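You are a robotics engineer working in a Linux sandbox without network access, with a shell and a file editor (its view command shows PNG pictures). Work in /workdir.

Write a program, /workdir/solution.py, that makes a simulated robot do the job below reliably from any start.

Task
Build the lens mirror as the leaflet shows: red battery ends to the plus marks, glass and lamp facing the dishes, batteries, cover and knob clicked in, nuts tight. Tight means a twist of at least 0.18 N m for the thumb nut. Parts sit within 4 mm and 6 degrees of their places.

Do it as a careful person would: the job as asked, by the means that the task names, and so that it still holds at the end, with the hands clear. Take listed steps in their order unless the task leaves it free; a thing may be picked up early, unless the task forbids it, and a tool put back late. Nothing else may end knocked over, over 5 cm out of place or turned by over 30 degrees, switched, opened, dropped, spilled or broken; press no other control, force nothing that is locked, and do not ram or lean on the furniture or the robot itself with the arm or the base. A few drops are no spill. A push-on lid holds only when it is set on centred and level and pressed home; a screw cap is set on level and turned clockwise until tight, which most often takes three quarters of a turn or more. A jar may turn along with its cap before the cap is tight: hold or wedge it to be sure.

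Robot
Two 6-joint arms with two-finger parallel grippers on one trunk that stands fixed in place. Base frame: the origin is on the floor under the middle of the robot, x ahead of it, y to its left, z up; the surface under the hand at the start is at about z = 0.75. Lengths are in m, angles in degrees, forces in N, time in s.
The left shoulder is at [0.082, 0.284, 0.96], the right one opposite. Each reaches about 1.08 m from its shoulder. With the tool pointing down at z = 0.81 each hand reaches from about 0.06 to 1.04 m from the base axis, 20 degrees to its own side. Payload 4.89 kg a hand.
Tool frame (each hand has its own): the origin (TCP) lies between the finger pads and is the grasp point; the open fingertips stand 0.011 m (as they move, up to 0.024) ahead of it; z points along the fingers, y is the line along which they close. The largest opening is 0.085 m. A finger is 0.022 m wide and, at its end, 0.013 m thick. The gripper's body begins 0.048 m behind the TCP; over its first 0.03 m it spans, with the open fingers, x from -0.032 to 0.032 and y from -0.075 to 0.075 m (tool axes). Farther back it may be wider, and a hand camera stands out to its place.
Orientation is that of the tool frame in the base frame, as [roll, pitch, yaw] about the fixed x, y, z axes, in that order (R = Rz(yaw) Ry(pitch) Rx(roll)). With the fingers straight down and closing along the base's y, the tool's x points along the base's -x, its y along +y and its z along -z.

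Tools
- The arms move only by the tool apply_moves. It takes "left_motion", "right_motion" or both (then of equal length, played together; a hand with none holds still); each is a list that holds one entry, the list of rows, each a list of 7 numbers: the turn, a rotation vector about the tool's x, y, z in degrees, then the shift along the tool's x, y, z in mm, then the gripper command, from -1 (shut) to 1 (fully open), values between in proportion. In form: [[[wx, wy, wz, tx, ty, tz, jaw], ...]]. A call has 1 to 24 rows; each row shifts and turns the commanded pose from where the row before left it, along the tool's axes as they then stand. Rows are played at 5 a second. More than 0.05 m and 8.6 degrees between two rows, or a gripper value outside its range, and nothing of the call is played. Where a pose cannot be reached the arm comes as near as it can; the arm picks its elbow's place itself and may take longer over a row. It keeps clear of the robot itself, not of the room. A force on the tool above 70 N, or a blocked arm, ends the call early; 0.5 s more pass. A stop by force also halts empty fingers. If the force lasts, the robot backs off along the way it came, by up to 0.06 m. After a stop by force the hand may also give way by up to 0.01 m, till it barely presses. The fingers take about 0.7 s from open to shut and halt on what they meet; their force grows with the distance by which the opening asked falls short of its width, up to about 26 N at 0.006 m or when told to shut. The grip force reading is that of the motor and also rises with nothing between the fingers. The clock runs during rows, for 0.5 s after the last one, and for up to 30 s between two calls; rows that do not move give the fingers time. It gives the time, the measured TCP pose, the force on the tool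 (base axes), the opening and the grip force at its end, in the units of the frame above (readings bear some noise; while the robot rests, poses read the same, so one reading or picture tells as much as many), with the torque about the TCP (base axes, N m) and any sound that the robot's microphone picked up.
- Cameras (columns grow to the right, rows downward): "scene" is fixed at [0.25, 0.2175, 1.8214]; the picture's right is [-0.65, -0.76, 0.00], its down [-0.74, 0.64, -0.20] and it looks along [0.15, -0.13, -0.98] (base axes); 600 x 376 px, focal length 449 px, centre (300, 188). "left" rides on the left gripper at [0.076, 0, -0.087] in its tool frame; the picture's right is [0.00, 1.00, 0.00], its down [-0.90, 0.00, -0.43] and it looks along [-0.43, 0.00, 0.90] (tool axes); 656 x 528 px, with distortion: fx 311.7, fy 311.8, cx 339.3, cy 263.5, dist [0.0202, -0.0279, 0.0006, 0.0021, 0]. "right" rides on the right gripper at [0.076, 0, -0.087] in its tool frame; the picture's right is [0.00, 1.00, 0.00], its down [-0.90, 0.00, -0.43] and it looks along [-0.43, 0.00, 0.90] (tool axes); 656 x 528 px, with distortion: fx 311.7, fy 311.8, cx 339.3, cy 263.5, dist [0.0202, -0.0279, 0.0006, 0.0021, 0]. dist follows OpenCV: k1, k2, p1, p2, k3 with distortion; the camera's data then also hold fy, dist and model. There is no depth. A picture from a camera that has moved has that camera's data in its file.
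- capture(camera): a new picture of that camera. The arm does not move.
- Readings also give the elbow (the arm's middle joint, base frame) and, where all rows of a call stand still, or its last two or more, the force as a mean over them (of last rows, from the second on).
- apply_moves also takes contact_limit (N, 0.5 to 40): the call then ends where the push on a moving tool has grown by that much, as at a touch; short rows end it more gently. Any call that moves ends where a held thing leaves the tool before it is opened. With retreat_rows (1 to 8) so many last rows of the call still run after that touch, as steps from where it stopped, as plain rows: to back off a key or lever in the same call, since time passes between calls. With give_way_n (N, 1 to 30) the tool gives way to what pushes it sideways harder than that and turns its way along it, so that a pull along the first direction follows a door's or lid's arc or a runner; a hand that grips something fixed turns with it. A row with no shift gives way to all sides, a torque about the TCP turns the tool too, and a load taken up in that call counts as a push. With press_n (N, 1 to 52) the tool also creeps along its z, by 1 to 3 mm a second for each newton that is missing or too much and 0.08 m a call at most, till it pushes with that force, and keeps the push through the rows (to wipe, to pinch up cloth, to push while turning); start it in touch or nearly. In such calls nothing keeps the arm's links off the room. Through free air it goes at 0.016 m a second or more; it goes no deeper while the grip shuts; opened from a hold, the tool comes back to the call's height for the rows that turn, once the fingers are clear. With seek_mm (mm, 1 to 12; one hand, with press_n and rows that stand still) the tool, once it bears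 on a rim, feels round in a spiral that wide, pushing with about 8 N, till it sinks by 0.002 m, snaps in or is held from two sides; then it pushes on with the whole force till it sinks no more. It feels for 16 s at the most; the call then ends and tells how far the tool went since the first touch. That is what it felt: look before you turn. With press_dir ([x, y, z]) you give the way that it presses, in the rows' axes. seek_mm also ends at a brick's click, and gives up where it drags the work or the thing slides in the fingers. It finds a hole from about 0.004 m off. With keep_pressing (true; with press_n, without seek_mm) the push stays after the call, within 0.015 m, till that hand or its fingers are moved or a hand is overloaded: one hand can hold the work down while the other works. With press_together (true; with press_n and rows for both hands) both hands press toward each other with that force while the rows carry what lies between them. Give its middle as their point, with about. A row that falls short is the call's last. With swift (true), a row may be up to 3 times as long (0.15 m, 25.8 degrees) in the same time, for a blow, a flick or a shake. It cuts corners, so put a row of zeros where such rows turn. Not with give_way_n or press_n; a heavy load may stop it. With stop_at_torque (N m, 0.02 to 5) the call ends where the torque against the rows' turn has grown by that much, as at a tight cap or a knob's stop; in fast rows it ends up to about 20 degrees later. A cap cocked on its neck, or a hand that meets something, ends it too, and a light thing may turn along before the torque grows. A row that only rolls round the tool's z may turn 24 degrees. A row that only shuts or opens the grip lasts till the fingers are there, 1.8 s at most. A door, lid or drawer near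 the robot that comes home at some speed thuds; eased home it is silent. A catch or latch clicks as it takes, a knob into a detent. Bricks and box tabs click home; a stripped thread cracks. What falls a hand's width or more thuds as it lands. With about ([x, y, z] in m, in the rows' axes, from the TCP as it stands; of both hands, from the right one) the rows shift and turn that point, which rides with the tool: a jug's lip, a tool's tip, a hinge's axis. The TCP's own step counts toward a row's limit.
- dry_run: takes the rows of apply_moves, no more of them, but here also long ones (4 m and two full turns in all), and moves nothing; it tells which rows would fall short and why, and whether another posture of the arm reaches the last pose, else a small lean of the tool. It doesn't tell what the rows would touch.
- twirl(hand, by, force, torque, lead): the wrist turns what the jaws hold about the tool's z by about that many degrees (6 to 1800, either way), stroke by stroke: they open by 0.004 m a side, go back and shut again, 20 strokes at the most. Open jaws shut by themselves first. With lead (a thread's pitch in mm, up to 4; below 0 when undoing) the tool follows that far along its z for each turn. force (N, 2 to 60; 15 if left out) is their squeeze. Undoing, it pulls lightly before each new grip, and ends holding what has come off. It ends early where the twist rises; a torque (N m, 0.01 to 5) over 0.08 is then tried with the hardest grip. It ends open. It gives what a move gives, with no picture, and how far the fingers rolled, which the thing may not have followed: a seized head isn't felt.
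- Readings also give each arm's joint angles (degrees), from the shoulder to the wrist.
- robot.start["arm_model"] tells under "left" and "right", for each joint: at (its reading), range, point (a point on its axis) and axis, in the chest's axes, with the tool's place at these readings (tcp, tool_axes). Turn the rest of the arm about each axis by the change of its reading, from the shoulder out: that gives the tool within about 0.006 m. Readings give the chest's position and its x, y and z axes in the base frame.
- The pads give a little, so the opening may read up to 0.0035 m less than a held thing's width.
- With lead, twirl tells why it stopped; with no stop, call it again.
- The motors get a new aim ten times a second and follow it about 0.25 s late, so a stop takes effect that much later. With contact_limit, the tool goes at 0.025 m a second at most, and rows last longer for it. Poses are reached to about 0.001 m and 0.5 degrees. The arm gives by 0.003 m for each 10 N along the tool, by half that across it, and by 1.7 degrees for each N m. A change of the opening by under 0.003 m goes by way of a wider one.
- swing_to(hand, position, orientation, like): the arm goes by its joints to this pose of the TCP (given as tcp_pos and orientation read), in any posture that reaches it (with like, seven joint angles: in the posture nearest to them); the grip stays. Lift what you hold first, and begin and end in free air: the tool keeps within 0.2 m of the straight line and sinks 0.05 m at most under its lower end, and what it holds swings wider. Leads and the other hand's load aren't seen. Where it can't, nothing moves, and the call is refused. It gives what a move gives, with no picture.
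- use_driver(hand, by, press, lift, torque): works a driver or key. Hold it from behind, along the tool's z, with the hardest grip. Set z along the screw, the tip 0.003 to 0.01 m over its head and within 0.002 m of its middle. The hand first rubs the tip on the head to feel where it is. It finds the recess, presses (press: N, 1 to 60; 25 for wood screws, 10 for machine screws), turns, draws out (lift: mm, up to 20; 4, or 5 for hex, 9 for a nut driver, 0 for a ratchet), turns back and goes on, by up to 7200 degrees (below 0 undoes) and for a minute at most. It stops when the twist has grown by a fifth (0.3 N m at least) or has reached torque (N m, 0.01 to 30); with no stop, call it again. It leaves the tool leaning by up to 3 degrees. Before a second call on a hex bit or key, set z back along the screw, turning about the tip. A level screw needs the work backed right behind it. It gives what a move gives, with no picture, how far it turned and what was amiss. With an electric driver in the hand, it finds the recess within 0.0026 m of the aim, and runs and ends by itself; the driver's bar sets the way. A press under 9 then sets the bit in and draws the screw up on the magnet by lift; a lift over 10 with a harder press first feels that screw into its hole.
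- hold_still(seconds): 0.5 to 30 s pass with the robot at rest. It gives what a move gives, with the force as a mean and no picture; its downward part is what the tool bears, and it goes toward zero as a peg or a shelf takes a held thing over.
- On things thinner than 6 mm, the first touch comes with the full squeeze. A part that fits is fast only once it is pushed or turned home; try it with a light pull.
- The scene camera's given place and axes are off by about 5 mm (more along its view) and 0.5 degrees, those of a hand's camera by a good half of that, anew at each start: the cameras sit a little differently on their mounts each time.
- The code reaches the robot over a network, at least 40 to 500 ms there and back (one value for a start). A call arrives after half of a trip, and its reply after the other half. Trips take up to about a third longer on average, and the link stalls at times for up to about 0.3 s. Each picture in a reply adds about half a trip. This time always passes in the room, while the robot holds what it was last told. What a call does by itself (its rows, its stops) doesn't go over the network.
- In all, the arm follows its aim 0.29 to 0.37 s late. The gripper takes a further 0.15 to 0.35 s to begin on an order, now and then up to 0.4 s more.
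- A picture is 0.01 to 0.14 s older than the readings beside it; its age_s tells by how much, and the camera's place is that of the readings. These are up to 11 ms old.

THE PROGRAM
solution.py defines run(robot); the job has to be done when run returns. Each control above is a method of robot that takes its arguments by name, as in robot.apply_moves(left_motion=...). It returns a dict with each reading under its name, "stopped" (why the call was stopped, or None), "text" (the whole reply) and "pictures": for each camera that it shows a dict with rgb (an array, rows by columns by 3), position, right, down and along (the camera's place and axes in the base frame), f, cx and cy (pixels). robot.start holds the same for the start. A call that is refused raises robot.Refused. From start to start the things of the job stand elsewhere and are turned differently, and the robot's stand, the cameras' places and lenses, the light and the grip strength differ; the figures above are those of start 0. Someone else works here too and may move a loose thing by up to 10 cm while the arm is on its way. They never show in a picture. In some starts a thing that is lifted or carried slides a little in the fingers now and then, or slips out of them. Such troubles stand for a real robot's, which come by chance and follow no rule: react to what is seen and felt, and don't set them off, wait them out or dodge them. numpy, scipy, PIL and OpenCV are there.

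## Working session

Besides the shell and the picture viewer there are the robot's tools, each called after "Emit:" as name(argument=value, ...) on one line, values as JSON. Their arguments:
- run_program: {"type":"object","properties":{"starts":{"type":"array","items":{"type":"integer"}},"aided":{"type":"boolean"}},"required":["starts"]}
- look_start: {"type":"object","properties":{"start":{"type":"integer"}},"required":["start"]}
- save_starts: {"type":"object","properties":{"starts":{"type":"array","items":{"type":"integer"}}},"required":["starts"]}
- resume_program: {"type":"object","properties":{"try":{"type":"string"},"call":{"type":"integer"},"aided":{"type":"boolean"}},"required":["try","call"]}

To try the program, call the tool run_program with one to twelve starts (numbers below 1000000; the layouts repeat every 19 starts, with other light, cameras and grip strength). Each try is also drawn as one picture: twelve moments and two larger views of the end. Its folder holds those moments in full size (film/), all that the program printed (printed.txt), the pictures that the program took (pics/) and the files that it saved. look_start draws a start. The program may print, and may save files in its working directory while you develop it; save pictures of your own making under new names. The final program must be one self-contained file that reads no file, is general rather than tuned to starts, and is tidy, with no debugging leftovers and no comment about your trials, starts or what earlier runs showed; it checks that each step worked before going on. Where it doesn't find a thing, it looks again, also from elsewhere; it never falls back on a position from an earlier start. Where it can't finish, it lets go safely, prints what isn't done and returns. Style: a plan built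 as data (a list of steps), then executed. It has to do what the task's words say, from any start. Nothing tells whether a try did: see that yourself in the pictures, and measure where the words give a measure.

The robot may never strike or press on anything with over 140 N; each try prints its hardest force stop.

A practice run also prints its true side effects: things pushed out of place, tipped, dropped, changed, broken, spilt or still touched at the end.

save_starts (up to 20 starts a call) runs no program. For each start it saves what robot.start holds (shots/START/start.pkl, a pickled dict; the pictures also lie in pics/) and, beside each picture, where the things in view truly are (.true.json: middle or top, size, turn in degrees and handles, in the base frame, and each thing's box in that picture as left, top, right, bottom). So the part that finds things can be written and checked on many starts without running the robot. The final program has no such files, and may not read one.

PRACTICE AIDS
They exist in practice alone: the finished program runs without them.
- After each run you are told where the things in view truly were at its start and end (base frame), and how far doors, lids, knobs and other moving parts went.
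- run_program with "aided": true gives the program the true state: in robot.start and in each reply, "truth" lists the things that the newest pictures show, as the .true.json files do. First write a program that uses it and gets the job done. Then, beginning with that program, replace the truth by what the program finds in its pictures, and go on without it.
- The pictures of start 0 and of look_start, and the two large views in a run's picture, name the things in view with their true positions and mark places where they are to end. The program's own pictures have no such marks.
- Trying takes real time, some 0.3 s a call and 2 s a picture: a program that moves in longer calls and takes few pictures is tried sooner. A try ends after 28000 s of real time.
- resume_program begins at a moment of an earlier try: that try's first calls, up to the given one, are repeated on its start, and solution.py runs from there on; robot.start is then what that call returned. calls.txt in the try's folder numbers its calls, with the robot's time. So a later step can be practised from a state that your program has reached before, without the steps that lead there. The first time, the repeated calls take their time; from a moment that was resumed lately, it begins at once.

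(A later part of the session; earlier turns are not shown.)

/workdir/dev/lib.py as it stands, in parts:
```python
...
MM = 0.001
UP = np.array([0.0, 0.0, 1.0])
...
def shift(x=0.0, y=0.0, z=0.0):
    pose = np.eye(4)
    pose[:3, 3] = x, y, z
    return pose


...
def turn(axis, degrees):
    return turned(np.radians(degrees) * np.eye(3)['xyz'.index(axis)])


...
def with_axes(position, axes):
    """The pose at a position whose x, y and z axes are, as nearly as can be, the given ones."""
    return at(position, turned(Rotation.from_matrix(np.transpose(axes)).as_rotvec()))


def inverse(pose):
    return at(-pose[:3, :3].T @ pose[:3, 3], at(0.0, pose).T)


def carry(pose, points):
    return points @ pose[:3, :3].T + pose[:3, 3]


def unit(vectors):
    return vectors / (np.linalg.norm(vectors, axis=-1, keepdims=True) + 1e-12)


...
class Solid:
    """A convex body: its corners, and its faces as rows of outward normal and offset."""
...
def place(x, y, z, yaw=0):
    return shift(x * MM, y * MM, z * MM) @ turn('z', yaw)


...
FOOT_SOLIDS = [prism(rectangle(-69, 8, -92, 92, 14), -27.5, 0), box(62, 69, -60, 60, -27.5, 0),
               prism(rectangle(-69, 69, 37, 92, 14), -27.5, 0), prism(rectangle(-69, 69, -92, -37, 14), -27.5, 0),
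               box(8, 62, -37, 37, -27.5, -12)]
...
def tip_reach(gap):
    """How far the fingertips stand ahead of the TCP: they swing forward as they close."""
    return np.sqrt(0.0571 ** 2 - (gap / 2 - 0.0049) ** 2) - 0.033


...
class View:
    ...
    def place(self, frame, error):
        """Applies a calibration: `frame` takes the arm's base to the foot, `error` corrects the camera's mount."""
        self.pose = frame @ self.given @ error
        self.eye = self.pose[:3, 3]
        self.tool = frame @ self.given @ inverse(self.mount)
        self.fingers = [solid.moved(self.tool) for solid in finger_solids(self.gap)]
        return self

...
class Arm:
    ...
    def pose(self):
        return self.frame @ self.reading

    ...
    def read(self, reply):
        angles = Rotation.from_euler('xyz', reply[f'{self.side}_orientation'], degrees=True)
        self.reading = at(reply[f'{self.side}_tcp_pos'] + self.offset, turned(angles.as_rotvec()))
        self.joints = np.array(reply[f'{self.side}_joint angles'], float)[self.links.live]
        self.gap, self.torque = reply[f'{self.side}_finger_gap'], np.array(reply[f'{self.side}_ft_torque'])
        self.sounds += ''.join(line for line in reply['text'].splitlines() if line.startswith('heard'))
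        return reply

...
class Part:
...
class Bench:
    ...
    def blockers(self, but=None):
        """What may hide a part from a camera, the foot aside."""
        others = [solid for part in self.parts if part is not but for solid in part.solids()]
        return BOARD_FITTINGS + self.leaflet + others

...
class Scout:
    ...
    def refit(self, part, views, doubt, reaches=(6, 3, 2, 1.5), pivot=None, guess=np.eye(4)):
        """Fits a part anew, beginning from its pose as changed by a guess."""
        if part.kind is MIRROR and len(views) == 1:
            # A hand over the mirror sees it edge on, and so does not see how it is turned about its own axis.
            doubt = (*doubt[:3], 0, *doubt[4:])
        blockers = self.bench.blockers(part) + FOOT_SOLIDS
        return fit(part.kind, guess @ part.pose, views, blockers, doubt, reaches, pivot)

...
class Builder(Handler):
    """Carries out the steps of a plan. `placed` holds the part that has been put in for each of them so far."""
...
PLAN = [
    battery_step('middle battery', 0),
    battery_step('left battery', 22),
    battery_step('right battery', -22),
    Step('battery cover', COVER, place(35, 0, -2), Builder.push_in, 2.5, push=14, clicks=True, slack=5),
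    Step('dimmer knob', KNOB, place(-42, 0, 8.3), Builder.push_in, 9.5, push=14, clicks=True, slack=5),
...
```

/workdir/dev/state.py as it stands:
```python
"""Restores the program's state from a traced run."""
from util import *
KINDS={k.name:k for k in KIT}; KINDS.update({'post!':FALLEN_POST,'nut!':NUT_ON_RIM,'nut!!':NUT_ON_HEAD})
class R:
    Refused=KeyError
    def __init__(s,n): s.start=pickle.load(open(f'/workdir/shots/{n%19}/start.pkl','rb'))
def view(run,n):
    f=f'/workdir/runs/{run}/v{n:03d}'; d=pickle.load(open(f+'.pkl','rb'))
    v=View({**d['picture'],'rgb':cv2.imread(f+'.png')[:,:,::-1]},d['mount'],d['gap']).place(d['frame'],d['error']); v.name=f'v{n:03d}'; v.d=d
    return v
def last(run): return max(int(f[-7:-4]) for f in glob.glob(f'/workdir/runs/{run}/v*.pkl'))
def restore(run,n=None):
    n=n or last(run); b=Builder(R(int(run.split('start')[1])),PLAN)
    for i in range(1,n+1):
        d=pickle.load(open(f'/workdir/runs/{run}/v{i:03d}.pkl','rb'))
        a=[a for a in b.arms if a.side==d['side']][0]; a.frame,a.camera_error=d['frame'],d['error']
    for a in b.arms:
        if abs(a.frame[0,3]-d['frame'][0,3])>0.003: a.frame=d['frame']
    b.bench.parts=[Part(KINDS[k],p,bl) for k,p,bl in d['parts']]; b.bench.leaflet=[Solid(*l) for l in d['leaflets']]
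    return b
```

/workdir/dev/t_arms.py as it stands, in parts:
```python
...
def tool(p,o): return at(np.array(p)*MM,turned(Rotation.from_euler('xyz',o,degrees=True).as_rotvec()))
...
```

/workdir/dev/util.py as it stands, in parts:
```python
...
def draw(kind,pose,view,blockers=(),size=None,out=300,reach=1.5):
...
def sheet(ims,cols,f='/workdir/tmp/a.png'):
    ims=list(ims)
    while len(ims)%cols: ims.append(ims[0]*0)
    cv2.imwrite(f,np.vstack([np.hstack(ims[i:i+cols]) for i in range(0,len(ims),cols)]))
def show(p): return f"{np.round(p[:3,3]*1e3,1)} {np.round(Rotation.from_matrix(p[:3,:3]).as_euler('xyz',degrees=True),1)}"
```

View /workdir/tmp/a.png

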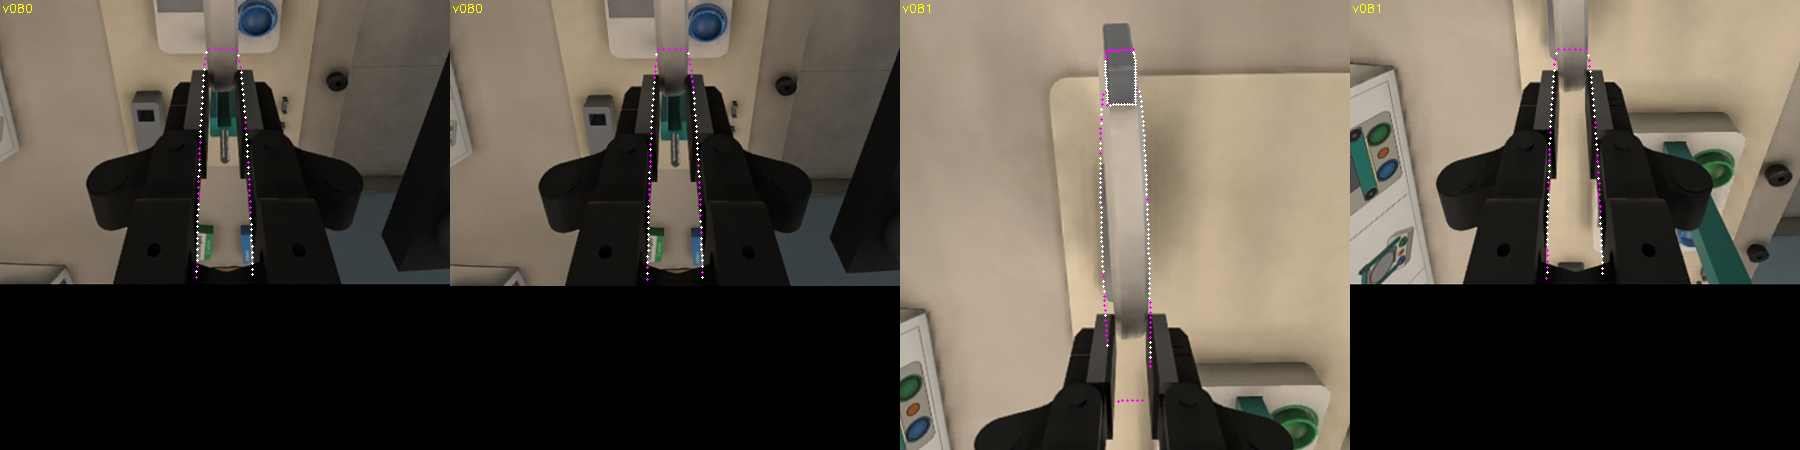

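```bash
cd /workdir/dev; cat > t_swing.py <<'E'
from state import *
run=sys.argv[1]; ims=[]
for n in map(int,sys.argv[2:]):
    v=view(run,n); d=v.d
    b=Builder(R(0),PLAN)
    b.bench.parts=[Part(KINDS[k],p,bl) for k,p,bl in d['parts']]; b.bench.leaflet=[Solid(*l) for l in d['leaflets']]
    part=b.bench.parts[d['held'][0]]; part.pose=v.tool@inverse(d['held'][1])
    closing=v.tool[:3,1]; level=unit(np.cross(closing,UP)); middle=carry(v.tool,(tip_reach(v.gap)-8*MM)*UP)
    pads=with_axes(middle,[level,closing,np.cross(level,closing)])
    print('pads',show(pads),'part',show(part.pose))
    res=[]
    for swing in range(-30,31,15):
      for drop in range(0,43,10):
       for side in (-20,-30,-40,-50):
        g=shift(y=side*MM)@place(0,0,-drop)@part.pose@turn('x',swing)@inverse(part.pose)
        f=b.refit(part,[v],(6,0.5,6,2,12,2),(12,8,5,3,2,1.5),pads,g)
        res.append((f.score,f.share,swing,drop,side,f))
    res.sort(key=lambda r:-r[0])
    for r in res[:8]: print(round(r[0]),round(r[1],2),r[2:5],r[5].seen,show(r[5].pose),'pads in part',np.round(carry(inverse(r[5].pose),middle)*1e3,1))
    ims+=[draw(part.kind,r[5].pose,v,b.bench.blockers(part)+FOOT_SOLIDS,out=450) for r in (res[0],res[5])]
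sheet(ims,4)
E
time python t_swing.py 020_start51 80 81
```

```text
pads [ -2.    0.3 201.9] [ 0.2 -0.  89.8] part [ -2.1   0.1 172.9] [ 0.   0.2 -0.2]
28 0.58 (0, 10, -40) [174] [ -1.7 -36.7 148. ] [15.9 -0.1  1.9] pads in part [ 1.  50.4 41.6]
26 0.57 (-30, 40, -50) [190] [ -1.  -41.1 136.7] [-27.5   0.2   2.2] pads in part [ 0.4  6.6 76.9]
25 0.58 (-15, 30, -20) [161] [ -2.4 -19.3 151.5] [-4.4  0.1  1.5] pads in part [ 0.9 15.7 51.8]
24 0.57 (30, 30, -30) [162] [ -2.2 -31.6 149. ] [30.   0.2  1.8] pads in part [ 1.1 54.1 29.8]
23 0.57 (-15, 20, -20) [161] [ -2.4 -19.1 151.7] [-3.   0.   1.5] pads in part [ 0.9 16.7 51.1]
21 0.56 (15, 20, -40) [173] [ -1.9 -37.7 149. ] [18.8  0.2  1.8] pads in part [ 1.  53.  37.8]
17 0.55 (30, 40, -50) [171] [ -1.1 -46.5 138.3] [30.7  0.2  1.5] pads in part [ 0.  72.7 30.8]
16 0.54 (-30, 0, -30) [188] [ -1.7 -26.1 159.6] [-21.5   0.1   1.8] pads in part [ 0.5  9.  49. ]
pads [  91.3 -213.1  105.4] [ 0.4 -0.  89.4] part [  91.1 -213.3   76.4] [-0.   0.4 -0.6]
36 0.6 (0, 20, -30) [180] [  91.9 -238.2   63. ] [-18.8   0.6   0.6] pads in part [-0.8 10.1 48.2]
25 0.58 (-15, 10, -20) [161] [  90.6 -232.3   55.6] [-1.3  0.2  1.1] pads in part [ 0.9 18.  50.2]
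20 0.56 (30, 40, -40) [170] [  91.6 -258.6   42.8] [28.9  0.4  1. ] pads in part [ 0.  70.1 32.7]
19 0.55 (-30, 0, -30) [207] [  90.9 -250.1   51.4] [-37.3   0.6   1.7] pads in part [ 1.1 -3.3 65.4]
16 0.55 (-30, 40, -40) [174] [  91.8 -248.5   42.5] [-15.5   0.1   1.6] pads in part [ 0.3 17.3 70.1]
13 0.53 (-30, 10, -30) [207] [  90.9 -250.2   51.1] [-37.5   0.6   1.7] pads in part [ 1.  -3.6 65.7]
12 0.54 (15, 10, -40) [160] [  91.4 -258.2   50.8] [30.5  0.1  1.4] pads in part [ 0.9 66.6 24.1]
11 0.53 (0, 0, -20) [163] [  91.3 -230.    73.2] [0.8 0.4 0.9] pads in part [ 0.1 17.4 31.9]
real	0m16.029s
user	0m16.109s
sys	0m0.112s
```

View /workdir/tmp/a.png

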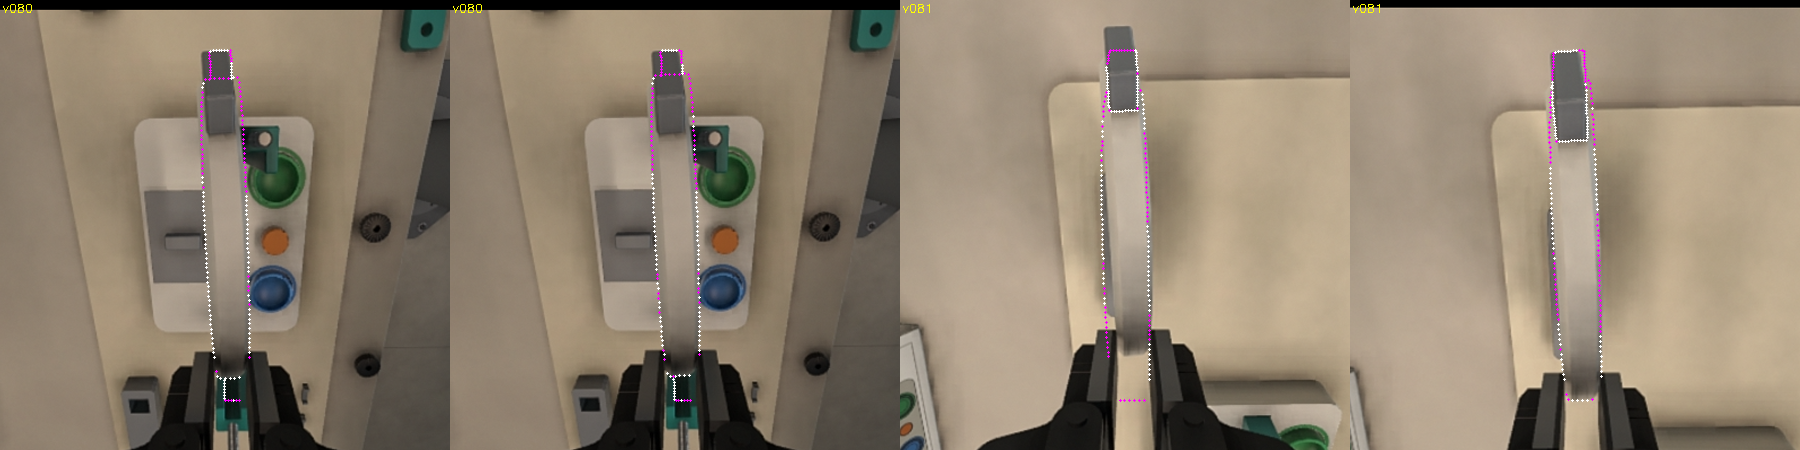

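```bash
cd /workdir/dev; python audit.py 020 | cut -c1-220; cd ..; python - <<'E'
import glob,re
for f in sorted(glob.glob('runs/0[12][078]_start*/trace.txt')):
    if '010' in f: continue
    step='';out=[];held=None
    for l in open(f):
        m=re.search(r'STEP (.*)',l)
        if m: step=m.group(1)
        m=re.search(r'FIT (\S+(?: \S+)?) \[.v\d+.\] 1\.5 .*?\] ([\d.]+) ',l)
        m=re.search(r'HOLD slid ([\d.]+) (\S+ \S+)',l)
        if m and float(m.group(1))>3.5: out.append(f'{step}:slid {m.group(1)}')
        m=re.search(r'TROUBLE \S+ (.*)',l)
        if m and ('left the tool' in l or 'slipped' in l or 'come up' in l or 'made out' in l): out.append(f'{step}:'+('OUT' if 'left the' in l or 'slipped' in l else 'NOTUP' if 'come up' in l else 'UNSEEN'))
    print(f[5:16],out)
E
```

```text
020_start43 wrung ['0.34', '0.32'] snaps [1, 1, 1, 1, 1] other snaps 0 heard ['snap'] [770 1705] END pics 99 cpu 300
020_start44 wrung ['0.33', '0.3'] snaps [1, 1, 1, 1, 1] other snaps 0 heard ['snap'] [821 1789] END pics 109 cpu 240
020_start45 wrung ['0.355', '0.3'] snaps [1, 1, 1, 1, 1] other snaps 0 heard ['snap'] [722 1712] END pics 94 cpu 202
020_start46 wrung ['0.34', '0.3'] snaps [1, 1, 1, 1, 1] other snaps 0 heard ['snap'] [721 1588] END pics 95 cpu 200
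020_start47 wrung ['0.26', '0.245'] snaps [1, 1, 1, 1, 1] other snaps 0 heard ['snap'] [805 1708] END pics 102 cpu 206
020_start48 wrung ['0.335', '0.3'] snaps [1, 1, 1, 1, 1] other snaps 0 heard ['snap'] [787 1833] END pics 104 cpu 259
020_start49 wrung ['0.305', '0.31'] snaps [1, 1, 1, 1, 1] other snaps 0 heard ['snap'] [793 1777] END pics 103 cpu 241
020_start50 wrung ['0.305', '0.3'] snaps [1, 1, 1, 1, 1] other snaps 0 heard ['snap'] [749 1621] END pics 98 cpu 193
020_start51 wrung [] snaps [1, 1, 1, 1, 1] other snaps 0 heard ['snap'] [1005 2747] END pics 200 cpu 1908
020_start52 wrung ['0.325', '0.305'] snaps [1, 1, 1, 1, 1] other snaps 0 heard ['snap'] [772 1685] END pics 99 cpu 209
020_start53 wrung ['0.31', '0.355'] snaps [1, 1, 1, 1, 1] other snaps 0 heard ['snap'] [767 1790] END pics 95 cpu 200
020_start54 wrung ['0.31', '0.31'] snaps [1, 1, 1, 1, 1] other snaps 0 heard ['snap'] [762 1593] END pics 95 cpu 195
017_start19 []
017_start20 []
017_start21 []
017_start22 []
017_start23 []
017_start24 []
017_start25 []
017_start26 ['middle battery:NOTUP', 'left battery:OUT', 'left post:UNSEEN', 'lamp bar:OUT']
017_start27 []
017_start28 []
017_start29 ['right battery:OUT']
017_start30 []
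018_start31 ['left nut:slid 6.0']
018_start32 []
018_start33 ['left battery:NOTUP', 'right nut:slid 4.9', 'right nut:OUT']
018_start34 ['mirror:slid 21.2']
018_start35 ['right post:slid 3.7', 'lamp bar:slid 4.6', 'right nut:NOTUP']
018_start36 []
018_start37 ['left nut:slid 3.7']
018_start38 ['lamp bar:slid 5.2']
018_start39 ['middle battery:OUT', 'middle battery:NOTUP', 'left battery:slid 6.8', 'dimmer knob:slid 6.6', 'mirror:slid 12.1']
018_start40 []
018_start41 []
018_start42 ['right post:slid 5.8', 'right post:slid 7.1']
020_start43 []
020_start44 ['right post:slid 5.7', 'right post:slid 3.7', 'left post:slid 9.7']
020_start45 []
020_start46 []
020_start47 ['right post:slid 7.6', 'mirror:slid 5.8']
020_start48 ['battery cover:slid 5.8']
020_start49 ['left battery:NOTUP', 'lamp bar:NOTUP']
020_start50 []
020_start51 ['right post:OUT', 'right post:slid 14.3', 'mirror:UNSEEN', 'mirror:NOTUP', 'mirror:NOTUP']
020_start52 []
020_start53 ['middle battery:slid 3.7']
020_start54 []
```

View /workdir/tmp/audit.png

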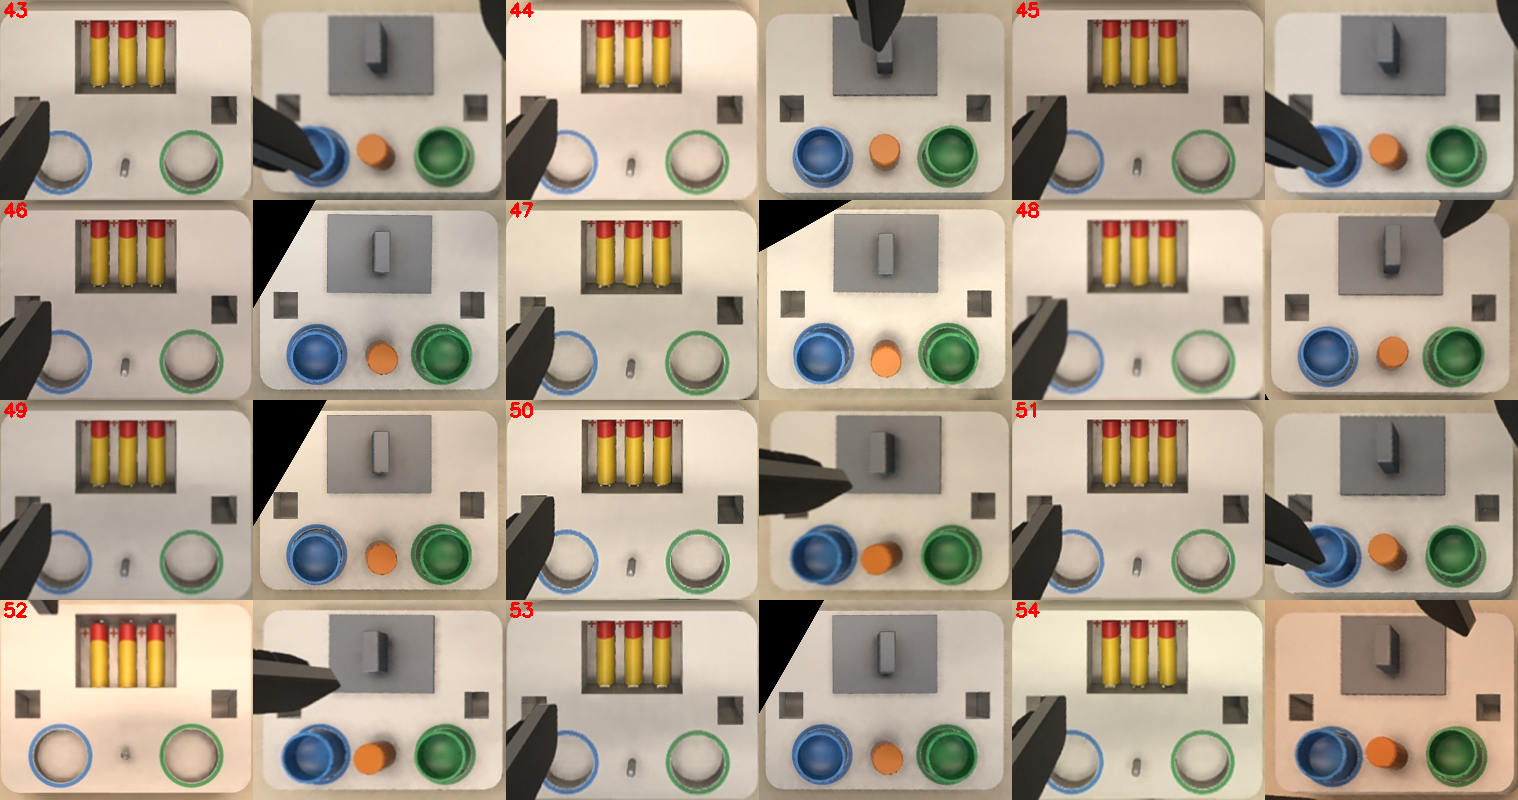

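```bash
cd /workdir; for r in 018_start34 018_start39 020_start47; do echo == $r; awk '/STEP mirror/{c=1} /STEP lamp/{c=0} c' runs/$r/trace.txt | sed -n '/LIFTED/,$p' | grep -v "FIT\|height" | cut -c1-175 | head -22; done; cat dev/t_nutlog.py | head -30
```

```text
== 018_start34
[492 871]  LIFTED mirror
[494 874]    . r apply 10  [75.7, -2.8, 117.5] [-179.9, 0.0, -89.9] f [0.8, 0.3, -1.6] tz 0.04 top 13 gap 0.012 
[496 881]    . r apply 16  [-3.1, -0.3, 216.1] [-179.9, 0.0, -89.9] f [0.5, 0.6, -2.2] tz 0.02 top 133 gap 0.012 
[497 881]    pic v065 right drift 0.08
[497 881]   HELD 0.82 [140] [-3.3,0.2,152.0] [-1.7,-0.1,0.4] 0.4 
[497 881]   HOLD slid 21.2 [0.3,-2.4,64.0] [180.0,1.6,-90.4] frame [423.1,29.8,783.7] [0.0,0.0,0.1]
[499 886]    . r apply 13  [-3.1, -3.2, 235.9] [-179.9, 1.7, -90.4] f [0.4, -0.4, -0.9] tz 0.05 top 133 gap 0.012 
[500 886]    pic v066 right drift 0.28
[500 886]   HELD 0.79 [141] [-3.6,-0.7,171.6] [-0.4,-0.1,0.2] 0.2 
[500 886]   HOLD slid 0.7 [0.5,-2.7,64.1] [180.0,2.0,-90.6] frame [423.1,29.8,783.7] [0.0,0.0,0.1]
[501 888]    . r apply 5 {'contact_limit': 8} [-4.2, -2.8, 219.1] [179.6, 1.8, -90.4] f [-0.1, -0.4, -1.6] tz -0.04 gap 0.012 
[502 889]    . r apply 3  [-4.3, -3.1, 221.0] [-179.8, 2.1, -90.3] f [-0.2, -0.3, -1.0] tz -0.02 gap 0.012 
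[503 890]    . r apply 3  [-2.8, -2.3, 220.1] [-179.8, 2.1, -90.8] f [-0.5, 0.1, -0.7] tz 0.02 gap 0.012 
[504 892]    . r apply 3  [-3.3, -3.3, 220.7] [-179.8, 2.1, -90.8] f [-0.6, -0.7, -1.9] tz -0.01 gap 0.012 
[505 893]    . r apply 3  [-3.1, -3.2, 220.2] [179.6, 1.8, -90.4] f [0.1, 0.0, -1.5] tz 0.0 gap 0.012 
[506 893]    pic v067 right drift 0.22
[506 893]   HELD 0.79 [136] [-4.2,-0.6,156.2] [-0.2,0.4,0.2] 0.2 
[506 893]   HOLD slid 0.1 [0.5,-2.7,64.1] [180.0,1.9,-90.6] frame [423.1,29.8,783.7] [0.0,0.0,0.1]
[507 895]    . r apply 3  [-3.2, -3.3, 220.7] [-179.8, 2.1, -90.3] f [0.1, -0.6, -1.2] tz -0.01 gap 0.012 
[508 896]    . r apply 3  [-4.1, -3.0, 220.1] [-179.8, 2.1, -90.8] f [-0.6, 0.3, -0.8] tz -0.01 gap 0.012 
[509 898]    . r apply 3  [-3.6, -2.0, 221.0] [180.0, 1.6, -90.9] f [-0.2, 0.1, -2.0] tz -0.01 gap 0.012 
[510 899]    . r apply 3  [-3.9, -3.1, 220.3] [-179.8, 2.0, -90.3] f [0.2, 0.6, -1.4] tz -0.01 gap 0.012 
== 018_start39
[578 1232]  LIFTED mirror
[580 1236]    . r apply 10  [75.0, 0.7, 116.8] [180.0, -0.2, -89.9] f [-0.3, -0.6, -1.7] tz -0.02 top 13 gap 0.012 
[582 1244]    . r apply 16  [-3.1, -0.3, 216.1] [180.0, -0.2, -90.4] f [-0.3, -0.2, -2.2] tz 0.03 top 132 gap 0.012 
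[583 1244]    pic v080 right drift 0.61
[583 1244]   HELD 0.79 [150] [-3.3,-1.9,166.0] [-6.0,0.0,-0.3] 0.3 
[583 1244]   HOLD slid 12.1 [0.0,-4.2,49.9] [180.0,5.7,-90.1] frame [373.2,27.9,783.3] [-0.0,0.0,-0.0]
[585 1249]    . r apply 13  [-2.3, -4.0, 221.9] [179.8, 6.1, -90.4] f [1.6, 0.0, -1.6] tz 0.03 top 147 gap 0.012 
[586 1249]    pic v081 right drift 0.45
[586 1249]   HELD 0.81 [152] [-2.6,0.6,171.6] [0.9,0.2,-0.2] 0.4 
[586 1249]   HOLD slid 1.1 [0.1,-4.1,50.1] [180.0,5.2,-90.2] frame [373.2,27.9,783.3] [-0.0,0.0,-0.0]
[587 1252]    . r apply 5 {'contact_limit': 8} [-4.4, -4.1, 205.9] [179.9, 5.0, -89.9] f [-0.3, 0.3, -0.7] tz -0.01 gap 0.012 
[588 1254]    . r apply 3  [-3.7, -4.5, 206.5] [179.9, 5.0, -90.4] f [-0.2, 0.1, -1.6] tz 0.01 gap 0.012 
[589 1254]    pic v082 right drift 0.26
[589 1254]   HELD 0.76 [143] [-3.6,-0.6,156.5] [-0.3,0.0,-0.1] 0.3 
[589 1254]   HOLD slid 0.2 [0.1,-4.1,50.1] [180.0,5.2,-90.2] frame [373.2,27.9,783.3] [-0.0,0.0,-0.0]
[590 1257]    . r apply 3  [-3.2, -3.8, 206.6] [-179.4, 5.3, -90.3] f [0.4, 0.4, -1.5] tz -0.03 gap 0.012 
[591 1258]    . r apply 3  [-4.2, -3.7, 205.9] [-179.9, 5.4, -90.4] f [-0.5, 0.4, -1.7] tz 0.02 gap 0.012 
[592 1260]    . r apply 3  [-3.3, -3.8, 206.6] [-179.9, 5.4, -90.4] f [0.3, -0.3, -1.2] tz -0.01 gap 0.012 
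[593 1262]    . r apply 3  [-3.4, -4.3, 206.6] [179.9, 4.9, -90.4] f [0.1, -1.2, -1.4] tz -0.05 gap 0.012 
[594 1265]    . r apply 11 {'contact_limit': 2.5} [-4.2, -4.6, 197.3] [179.9, 4.9, -90.4] f [-0.1, 0.6, -1.6] tz 0.03 gap 0.012 
[595 1271]    . r apply 24 {'contact_limit': 4} [-4.8, -4.8, 151.8] [179.9, 4.9, -90.4] f [0.2, 0.2, -0.7] tz 0.0 gap 0.012 
[596 1274]    . r apply 14 {'contact_limit': 4} [-3.9, -6.0, 132.3] [179.9, 4.9, -90.4] f [-0.7, 0.1, -1.6] tz 0.0 gap 0.012 ['stopped in row 13 (right hand): TOUCH']
== 020_start47
[511 890]  LIFTED mirror
[513 893]    . r apply 10  [77.4, 0.2, 117.6] [180.0, -0.2, -90.2] f [0.0, 0.6, -1.5] tz 0.03 top 13 gap 0.0122 
[515 902]    . r apply 16  [-4.1, -1.0, 216.6] [-179.9, -0.2, -89.7] f [0.5, 0.1, -0.3] tz 0.0 top 133 gap 0.0122 
[516 902]    pic v071 right drift 0.3
[516 902]   HELD 0.84 [160] [-4.4,-2.6,172.9] [-2.9,-0.1,0.4] 0.8 
[516 902]   HOLD slid 5.8 [0.5,-0.3,43.9] [180.0,2.8,-90.1] frame [423.2,-70.7,783.6] [0.0,0.0,-0.0]
[517 904]    . r apply 6 {'contact_limit': 8} [-3.9, 0.2, 200.5] [-179.9, 2.9, -90.0] f [-1.0, -0.4, -0.9] tz 0.01 gap 0.0122 
[518 906]    . r apply 3  [-3.3, -0.4, 200.0] [-179.9, 2.8, -90.0] f [0.6, -0.8, -1.4] tz -0.01 gap 0.0122 
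[519 906]    pic v072 right drift 0.28
[519 906]   HELD 0.84 [160] [-3.7,0.6,156.2] [0.9,-0.1,0.2] 0.7 
[519 906]   HOLD slid 1.4 [0.5,-0.3,44.1] [180.0,2.1,-90.3] frame [423.2,-70.7,783.6] [0.0,0.0,-0.0]
[520 908]    . r apply 3  [-3.9, -1.0, 200.6] [179.8, 2.4, -90.1] f [0.3, -0.1, -2.2] tz -0.01 gap 0.0122 
[521 910]    . r apply 3  [-3.1, -0.2, 200.2] [179.9, 1.7, -90.0] f [0.0, 0.7, -1.3] tz -0.02 gap 0.0122 
[522 911]    . r apply 3  [-3.2, -0.3, 200.5] [-179.8, 2.1, -90.5] f [0.0, 0.1, -1.7] tz 0.02 gap 0.0122 
[523 912]    . r apply 3  [-3.7, -1.0, 200.2] [179.8, 2.4, -90.1] f [0.2, 0.1, -1.4] tz 0.03 gap 0.0122 
[524 912]    pic v073 right drift 0.33
[524 912]   HELD 0.86 [156] [-4.5,-0.3,156.3] [0.6,0.3,0.2] 0.7 
[524 912]   HOLD slid 0.2 [0.6,-0.2,44.2] [180.0,2.0,-90.3] frame [423.2,-70.7,783.6] [0.0,0.0,-0.0]
[525 914]    . r apply 3  [-3.9, 0.6, 200.8] [179.9, 1.7, -90.1] f [-0.5, 0.5, -1.1] tz -0.01 gap 0.0122 
[526 916]    . r apply 3  [-3.0, -0.2, 200.4] [179.9, 1.7, -90.1] f [0.2, 0.3, -1.7] tz -0.01 gap 0.0122 
[527 917]    . r apply 3  [-3.1, -0.3, 200.9] [-179.8, 2.1, -90.0] f [-0.1, -0.5, -1.8] tz 0.0 gap 0.0122 
[528 918]    . r apply 3  [-3.8, -1.2, 200.2] [-179.8, 2.1, -90.5] f [0.4, 0.3, -2.1] tz 0.0 gap 0.0122 
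import re,glob,sys
for r in sorted(glob.glob('/workdir/runs/01[678]_start*')):
    try: t=open(r+'/trace.txt').read()
    except: continue
    for s in re.split(r'STEP ',t)[1:]:
        name=s.split('\n')[0]
        if 'nut' not in name or 'LIFTED' not in s: continue
        ev=[]; L=s.split('\n')
        for i,l in enumerate(L):
            if 'press_n' in l:
                h=re.search(r'height (-?[\d.]+)',L[i+1]); ev.append(('S' if 'seek' in l else 'p')+(h.group(1)[:4] if h else ''))
            if 'HOLD' in l and not ev: ev0=(0,re.search(r'(\[[-\d.,]+\]) \[',l[12:]).group(1))
        side=re.search(r'GRASP (\w+)',s).group(1)
        held=re.findall(r'HELD (\S+)',s)
        print(r[-11:],name[:5],side[0],ev0[1],held[:2],' '.join(ev), 'TROUBLE' if 'TROUBLE' in s else '')
```

```bash
cd /workdir; sed -i "s/01\[678\]_start/02[0-9]_start/" dev/t_nutlog.py; python dev/t_nutlog.py; echo; grep -n -B14 -A3 "fingers met something" runs/020_start44/trace.txt | cut -c1-230; echo; grep -n -B8 -A2 "did not come up" runs/020_start49/trace.txt | cut -c1-200
```

```text
020_start43 right l [0.1,-0.5,19.3] ['0.93', '0.83'] p5.49 p0.4 
020_start43 left  l [0.3,-0.4,20.1] ['0.94', '0.83'] p5.35 p0.25 
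020_start44 right l [-0.3,-0.4,18.9] ['0.95', '0.81'] p5.78 p0.68 
020_start44 left  l [0.4,0.0,19.8] ['0.94', '0.8'] p5.3 p0.1 
020_start45 right l [-0.8,-0.2,19.5] ['0.88', '0.81'] p5.54 p0.43 
020_start45 left  l [-0.1,-2.2,22.0] ['0.82', '0.82'] p5.55 p0.46 
020_start46 right l [-0.0,-0.4,19.2] ['0.95', '0.85'] p5.58 p0.38 
020_start46 left  l [0.3,0.6,19.8] ['0.84', '0.72'] p5.95 p0.65 
020_start47 right r [2.1,0.2,21.4] ['0.65', '0.65'] p5.16 p0.36 
020_start47 left  r [0.6,1.3,20.5] ['0.82', '0.73'] p4.52 p-0.6 
020_start48 right l [2.3,0.1,22.8] ['0.66', '0.62'] p4.27 p-0.3 
020_start48 left  l [2.7,-1.4,22.4] ['0.7', '0.64'] p4.51 p0.01 
020_start49 right l [-1.5,-2.2,22.2] ['0.72', '0.76'] p5.35 p-0.0 
020_start49 left  l [2.6,-0.3,22.1] ['0.72', '0.68'] p5.22 p0.42 
020_start50 right l [0.1,-0.2,20.2] ['0.89', '0.79'] p5.08 p-0.1 
020_start50 left  l [4.6,-0.0,22.0] ['0.68', '0.65'] p5.32 p0.52 
020_start52 right l [-2.0,-2.4,22.2] ['0.72', '0.7'] p5.53 p0.23 
020_start52 left  l [-0.2,-0.6,19.4] ['0.91', '0.76'] p4.59 p-0.4 
020_start53 right l [1.3,-0.0,20.4] ['0.84', '0.8'] p5.14 p0.14 
020_start53 left  l [2.7,0.2,21.7] ['0.74', '0.71'] p5.88 p5.68 p5.78 p5.68 p0.69 
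020_start54 right l [-0.4,-0.1,20.5] ['0.87', '0.79'] p4.93 p-0.0 
020_start54 left  l [-1.0,-0.4,19.7] ['0.89', '0.81'] p4.99 p4.99 p-0.1 

175-[164 302]  placed ['middle battery', 'left battery']
176-[165 315]    . r apply 1  [-50.4, -489.5, 315.7] [179.7, -0.1, -179.6] f [0.1, -0.3, 0.7] tz 0.03 gap 0.0203 
177-[167 321]    . l apply 24  [-51.4, 622.2, 310.6] [-179.9, 0.0, 177.4] f [-0.3, -0.2, -0.3] tz -0.01 gap 0.0852 
178-[168 322]    . l apply 1  [-53.2, 631.0, 314.8] [180.0, 0.0, 179.9] f [-0.7, 0.7, 0.5] tz 0.0 gap 0.0852 
179-[170 328]    . r apply 23  [96.4, 18.4, 45.9] [-179.9, -0.8, -95.6] f [-0.6, 0.7, -0.2] tz -0.01 gap 0.0203 
180-[170 328]  GRASP right True part [95.2,11.7,-20.7] [0.0,-0.7,-95.4] hold [-6.0,0.0,22.1] [180.0,0.0,-0.0] 0.02 10.5
181-[171 328]    pic v029 right drift 0.16
182-[171 328]   FIT battery ['v029'] 2 [101] [95] 0.94 [92.1,11.8,-20.5] [0.0,-0.5,-95.4] moved [-3.1,0.2,0.3] [0.2,-0.0,-0.0] 
183-[172 329]    . r apply 3  [92.8, 18.5, 40.8] [179.8, -0.4, -95.6] f [-0.8, -0.4, -0.8] tz 0.04 gap 0.0203 
184-[173 331]    . r apply 3  [92.5, 18.5, 42.0] [179.8, -0.4, -95.6] f [0.4, 0.5, -0.2] tz 0.03 gap 0.0203 
185-[174 332]    . r apply 3  [93.2, 17.5, 41.9] [-179.9, -0.8, -95.1] f [0.4, 0.2, -0.6] tz -0.01 gap 0.0203 
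186-[175 334]    . r apply 3  [92.6, 18.3, 41.8] [179.8, -0.4, -95.6] f [-0.5, -0.9, 0.0] tz -0.01 gap 0.0203 
187-[176 336]    . r apply 12 {'contact_limit': 6} [92.7, 18.1, 19.3] [-179.6, -0.5, -95.6] f [1.5, 0.7, -0.5] tz -0.01 gap 0.0203 ['stopped in row 10 (right hand): TOUCH']
188-[177 339]    . r apply 10 {'contact_limit': 12} [91.9, 18.4, 64.4] [-179.6, -0.5, -95.6] f [0.0, 0.2, -0.2] tz 0.02 gap 0.0203 
189:[177 339] TROUBLE <run_path>.Trouble: the fingers met something on their way to the battery
190-[177 339] STEP right battery
191-[179 343]    . r apply 15  [-50.3, -489.3, 318.4] [179.7, 0.0, -179.6] f [-0.5, -0.3, -0.6] tz 0.01 gap 0.0203 
192-[181 349]    . l apply 23  [72.1, 46.7, 135.5] [179.9, -0.1, 120.0] f [-0.4, 0.1, 0.0] tz -0.01 gap 0.0852 

128-[123 232]    . l apply 11 {'contact_limit': 6} [-154.4, 176.9, -5.6] [-179.7, -0.6, 85.3] f [-0.3, 1.1, 0.1] tz -0.01 gap 0.0256 
129-[124 234]    . l apply 3  [-153.5, 177.6, -5.5] [179.9, -0.2, 84.8] f [-0.4, -0.9, 0.9] tz -0.03 gap 0.0256 
130-[125 235]    . l apply 3  [-153.8, 176.2, -6.2] [179.9, -0.2, 84.8] f [0.3, -0.4, 0.2] tz -0.01 gap 0.0256 
131-[126 236]    . l apply 3  [-153.8, 177.6, -5.4] [179.9, -0.2, 84.8] f [0.8, 0.5, 0.2] tz -0.02 gap 0.0256 
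132-[127 238]    . l apply 3  [-152.9, 177.0, -5.5] [179.9, -0.2, 84.8] f [-0.3, 0.1, -0.1] tz 0.0 gap 0.0256 
133-[128 240]    . l apply 1  [-152.9, 177.0, -5.5] [-179.7, -0.6, 84.8] f [0.0, -0.2, -0.3] tz -0.02 gap 0.0 
134-[129 241]    . l apply 1  [-152.9, 177.0, -5.5] [-179.7, -0.6, 84.8] f [0.1, -0.2, -0.5] tz 0.04 gap 0.0257 
135-[130 244]    . l apply 10 {'contact_limit': 12} [-153.4, 177.5, 39.4] [-179.7, -0.6, 84.8] f [-0.3, -0.1, -0.2] tz -0.01 gap 0.0257 
136:[130 244] TROUBLE <run_path>.Trouble: the battery did not come up with the fingers
137-[130 244] STEP left battery
138-[132 246]    . l apply 7  [-155.1, 214.7, 128.6] [179.8, 0.1, 90.1] f [-0.7, 0.1, -0.2] tz -0.01 gap 0.0257 
--
657-[533 995]    . r apply 3  [35.3, -239.3, -1.9] [179.3, 0.4, -96.8] f [-0.2, 0.3, 0.7] tz -0.02 gap 0.0421 
658-[534 996]    . r apply 3  [36.2, -238.9, -1.9] [179.3, 0.4, -96.8] f [0.3, 0.9, 0.3] tz 0.01 gap 0.0421 
659-[535 998]    . r apply 3  [36.7, -239.3, -1.8] [179.1, 0.2, -97.2] f [-0.3, -0.1, 0.6] tz 0.0 gap 0.0421 
660-[536 999]    . r apply 3  [36.1, -239.6, -2.7] [179.1, 0.2, -97.2] f [-0.7, -0.3, -0.7] tz -0.01 gap 0.0421 
661-[537 1001]    . r apply 1  [36.0, -239.6, -2.5] [179.0, 0.2, -97.2] f [-0.4, -0.1, -0.2] tz 0.01 gap 0.0301 
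662-[538 1003]    . r apply 7 {'contact_limit': 12} [35.3, -239.3, 28.2] [179.1, 0.2, -97.2] f [0.0, 0.2, -1.0] tz 0.02 gap 0.0 ['stopped in row 7 (right hand): the held thing left the tool; the comma
663-[539 1005]    . r apply 1  [35.3, -239.3, 28.1] [179.1, 0.2, -97.2] f [0.2, -0.4, -0.3] tz 0.02 gap 0.0416 
664-[540 1008]    . r apply 10 {'contact_limit': 12} [34.3, -239.2, 71.8] [179.1, 0.2, -97.2] f [0.4, -0.7, -0.3] tz 0.01 gap 0.0416 
665:[540 1008] TROUBLE <run_path>.Trouble: the lamp bar did not come up with the fingers
666-[540 1008] STEP lamp bar
667-[542 1010]    . r apply 4  [34.6, -278.2, 134.5] [-179.9, 0.2, -90.0] f [0.3, -0.6, 0.1] tz 0.01 gap 0.0416 
```

```bash
cd /workdir/dev; cat > t_swing2.py <<'E'
from state import *
run=sys.argv[1]; ims=[]
for n in map(int,sys.argv[2:]):
    v=view(run,n); d=v.d
    b=Builder(R(0),PLAN)
    b.bench.parts=[Part(KINDS[k],p,bl) for k,p,bl in d['parts']]; b.bench.leaflet=[Solid(*l) for l in d['leaflets']]
    part=b.bench.parts[d['held'][0]]; part.pose=v.tool@inverse(d['held'][1])
    closing=v.tool[:3,1]; level=unit(np.cross(closing,UP)); middle=carry(v.tool,(tip_reach(v.gap)-8*MM)*UP)
    pads=with_axes(middle,[level,closing,np.cross(level,closing)])
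    res=[]
    for swing in (-60,-50,-40,-30):
      for drop in (15,20,25,30):
       for side in (-25,-30,-35,-40):
        g=shift(y=side*MM)@place(0,0,-drop)@part.pose@turn('x',swing)@inverse(part.pose)
        f=b.refit(part,[v],(3,0.5,3,2,6,2),(12,8,5,3,2,1.5),pads,g)
        res.append((f.score,f.share,swing,drop,side,f))
    res.sort(key=lambda r:-r[0])
    for r in res[:8]: print(round(r[0]),round(r[1],2),r[2:5],r[5].seen,show(r[5].pose),'pads in part',np.round(carry(inverse(r[5].pose),middle)*1e3,1))
    ims+=[draw(part.kind,r[5].pose,v,b.bench.blockers(part)+FOOT_SOLIDS,out=450) for r in (res[0],res[5])]
sheet(ims,4)
E
time python t_swing2.py 020_start51 80 81; sed -n '/^def match_edges/,/^@dataclass/p;/^def outline/,/^def /p' ../src/c_vision.py
```

```text
69 0.67 (-50, 15, -40) [209] [ -1.7 -36.9 148. ] [-37.8  -0.    2.2] pads in part [ 1.2 -3.7 65.3]
60 0.64 (-50, 20, -40) [208] [ -1.7 -37.  147.6] [-38.   -0.    2.3] pads in part [ 1.2 -4.  65.7]
43 0.6 (-40, 25, -35) [207] [ -1.9 -36.9 147.7] [-37.7   0.2   2.2] pads in part [ 1.1 -3.7 65.6]
36 0.59 (-40, 20, -35) [208] [ -1.9 -36.8 148. ] [-37.6   0.2   2.2] pads in part [ 1.1 -3.5 65.3]
33 0.58 (-40, 30, -35) [207] [ -1.8 -37.5 146.2] [-38.5   0.2   2.1] pads in part [ 1.  -5.1 67.1]
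13 0.53 (-40, 25, -40) [207] [ -1.8 -36.8 147.7] [-37.6   0.2   2. ] pads in part [ 0.9 -3.6 65.6]
11 0.53 (-40, 15, -40) [207] [ -1.8 -36.7 148.1] [-37.3   0.2   2.1] pads in part [ 1.  -3.2 65.2]
10 0.52 (-40, 30, -40) [206] [ -1.7 -37.5 146.1] [-38.4   0.2   2. ] pads in part [ 0.9 -5.1 67.2]
35 0.58 (-40, 20, -35) [207] [  91.1 -250.3   50.9] [-37.6   0.4   1.8] pads in part [ 1.1 -3.7 65.9]
31 0.57 (-40, 25, -35) [207] [  91.1 -250.4   50.7] [-37.7   0.4   1.8] pads in part [ 1.1 -4.  66.1]
25 0.56 (-40, 15, -35) [207] [  91.1 -250.1   51.5] [-37.4   0.4   1.8] pads in part [ 1.1 -3.2 65.3]
20 0.55 (-40, 30, -35) [206] [  91.1 -250.7   50. ] [-38.1   0.4   1.7] pads in part [ 0.9 -4.5 66.8]
19 0.55 (-30, 15, -25) [195] [  90.7 -241.3   57.9] [-27.3   0.3   1.9] pads in part [ 1.3  3.3 55.1]
14 0.53 (-60, 30, -40) [208] [  91.6 -246.3   41.9] [-49.    0.2   1.2] pads in part [  0.2 -26.1  66.7]
10 0.52 (-50, 20, -40) [204] [  91.3 -249.2   49.1] [-38.3   0.2   1.6] pads in part [ 0.9 -6.7 66.6]
7 0.52 (-50, 15, -40) [209] [  91.2 -250.1   50.6] [-39.5   0.2   1.7] pads in part [ 1.1 -6.3 65.8]
def match_edges(kind, pose, view, blockers, reach):
    """The visible points of a part's lines (in its frame), their normals and the edges' pixels (NaN if none)."""
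    eye = carry(inverse(pose), view.eye)
    matches = [(np.zeros((0, 3)), np.zeros((0, 2)), np.zeros((0, 2)))]
    if not view.frames(kind.corners(pose)).any():
        return matches[0]
    for points, tone, outlined in model_lines(kind, pose, view):
        samples, normals = line_samples(points, pose, view)
        seen = view.sees(carry(pose, samples), blockers)
        for solid, _ in kind.body:
            if solid is not outlined:
                seen &= ~solid.hides(eye, samples + unit(eye - samples) * 0.5 * MM, -0.05 * MM)
        if seen.any():
            samples, normals = samples[seen], normals[seen]
            pixels = view.project(carry(pose, samples))
            offsets = edge_offsets(view, pixels, normals, tone, reach)
            matches.append((samples, normals, pixels + offsets[:, None] * normals))
    return tuple(np.vstack(column) for column in zip(*matches))


@dataclass
real	0m12.608s
user	0m12.465s
sys	0m0.172s
```

View /workdir/tmp/a.png

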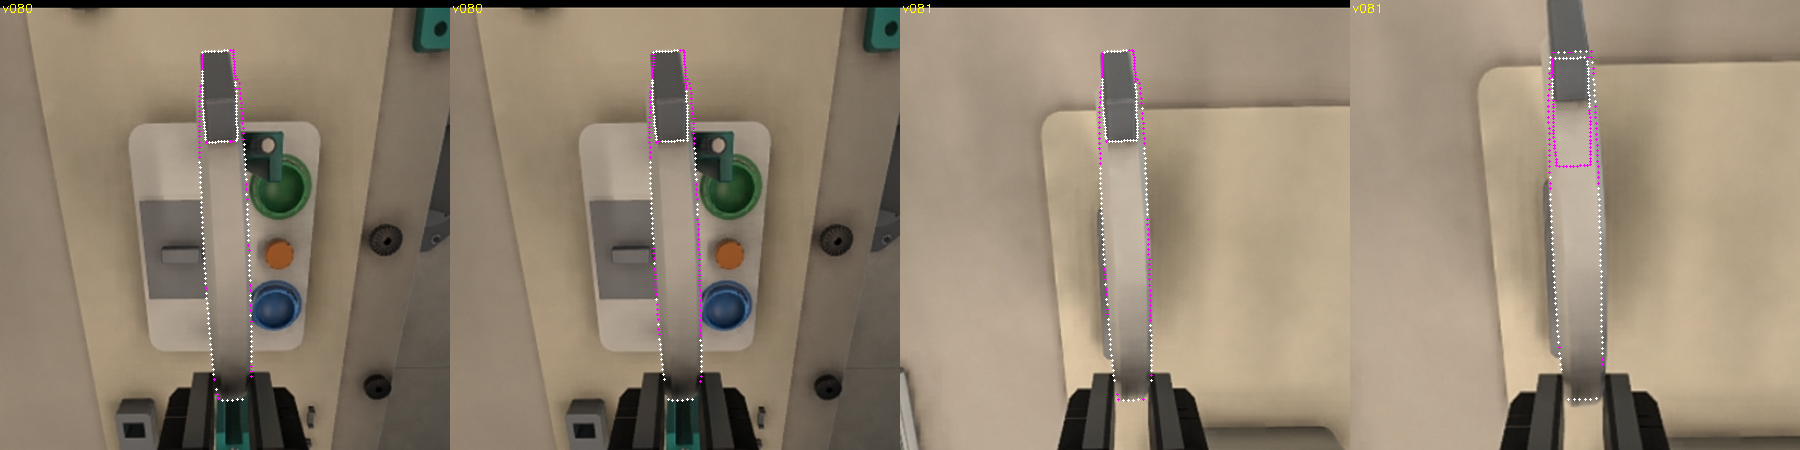

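```bash
cd /workdir/dev; sed -n '/^def model_lines/,/^def match_edges/p' ../src/c_vision.py; python - <<'E'
import cv2,numpy as np
r='/workdir/runs/020_start51/'
a=cv2.imread(r+'v081.png')[20:340,290:390]; b=cv2.imread(r+'v080.png')[20:340,290:390]
import re,glob
ims=[a,b]
for s in (43,46,53):
    t=open(f'/workdir/runs/020_start{s}/trace.txt').read()
    n=re.search(r'LIFTED mirror.*?pic (v\d+)',t,re.S).group(1)
    ims.append(cv2.imread(f'/workdir/runs/020_start{s}/{n}.png')[100:420,290:390])
cv2.imwrite('/workdir/tmp/a.png',np.hstack([cv2.resize(i,None,fx=3.2,fy=3.2,interpolation=cv2.INTER_CUBIC) for i in ims]))
E
```

```text
def model_lines(kind, pose, view):
    """The closed lines of a part in a view, in the part's frame: (points, tone, the solid that they outline)."""
    for solid, tone in kind.body:
        if tone:
            flat = view.plane(carry(pose, solid.corners)).astype(np.float32)
            yield solid.corners[cv2.convexHull(flat, returnPoints=False).ravel()], tone, solid
    for points, tone in itertools.chain(kind.marks, kind.details if distance(view.pose, pose) < 0.15 else ()):
        yield points, tone, None


def line_samples(points, pose, view):
    """Points along a closed line, evenly spread in the view, with the line's outward normals there."""
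    closed = np.r_[points, points[:1]]
    pixels = view.project(carry(pose, closed))
    length = np.r_[0, np.cumsum(np.linalg.norm(np.diff(pixels, axis=0), axis=1))]
    stops = np.linspace(0, length[-1], int(np.clip(length[-1] / 2.5, 8, 140)), endpoint=False) + 0.4
    samples, ahead = (np.stack([np.interp(where, length, column) for column in closed.T], 1)
                      for where in (stops, stops + 0.2))
    tangent = unit(view.project(carry(pose, ahead)) - view.project(carry(pose, samples)))
    winding = np.sign((pixels[:-1, 0] * pixels[1:, 1] - pixels[1:, 0] * pixels[:-1, 1]).sum())
    return samples, winding * np.c_[tangent[:, 1], -tangent[:, 0]]


def edge_offsets(view, pixels, normals, tone, reach):
    """How far along each normal the picture's edge lies, within a reach in pixels; NaN where there is none."""
    steps = np.arange(-reach - 2.5, reach + 2.6, 0.5)
    colours = view.colours(pixels[:, None] + steps[:, None] * normals[:, None])
    if tone == 'any':
        strength = 1.5 * np.linalg.norm(ndimage.gaussian_filter1d(np.log(colours + 0.1), 1.5, 1, order=1), axis=-1)
    else:
        strength = -ndimage.gaussian_filter1d(View.tone(colours, tone), 1.5, 1, order=1)
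    peaks = (strength[:, 5:-5] >= strength[:, 4:-6]) & (strength[:, 5:-5] >= strength[:, 6:-4])
    merit = np.sqrt(np.maximum(strength[:, 5:-5], 0)) * peaks * np.exp(-0.5 * (steps[5:-5] / (1.2 * reach)) ** 2)
    best, rows = merit.argmax(1) + 5, np.arange(len(pixels))
    found = (merit.max(1) > 0) & (strength[rows, best] > 0.022)
    window = colours[rows[:, None], best[:, None] + np.arange(-4, 5)]
    step = window[:, -1] - window[:, 0]
    slope = np.maximum((np.diff(window, axis=1) * step[:, None]).sum(-1), 0) ** 2 + 1e-12
    fine = (slope * np.arange(-3.5, 4)).sum(1) / slope.sum(1) * 0.5
    return np.where(found, steps[best] + fine, np.nan)


def match_edges(kind, pose, view, blockers, reach):
```

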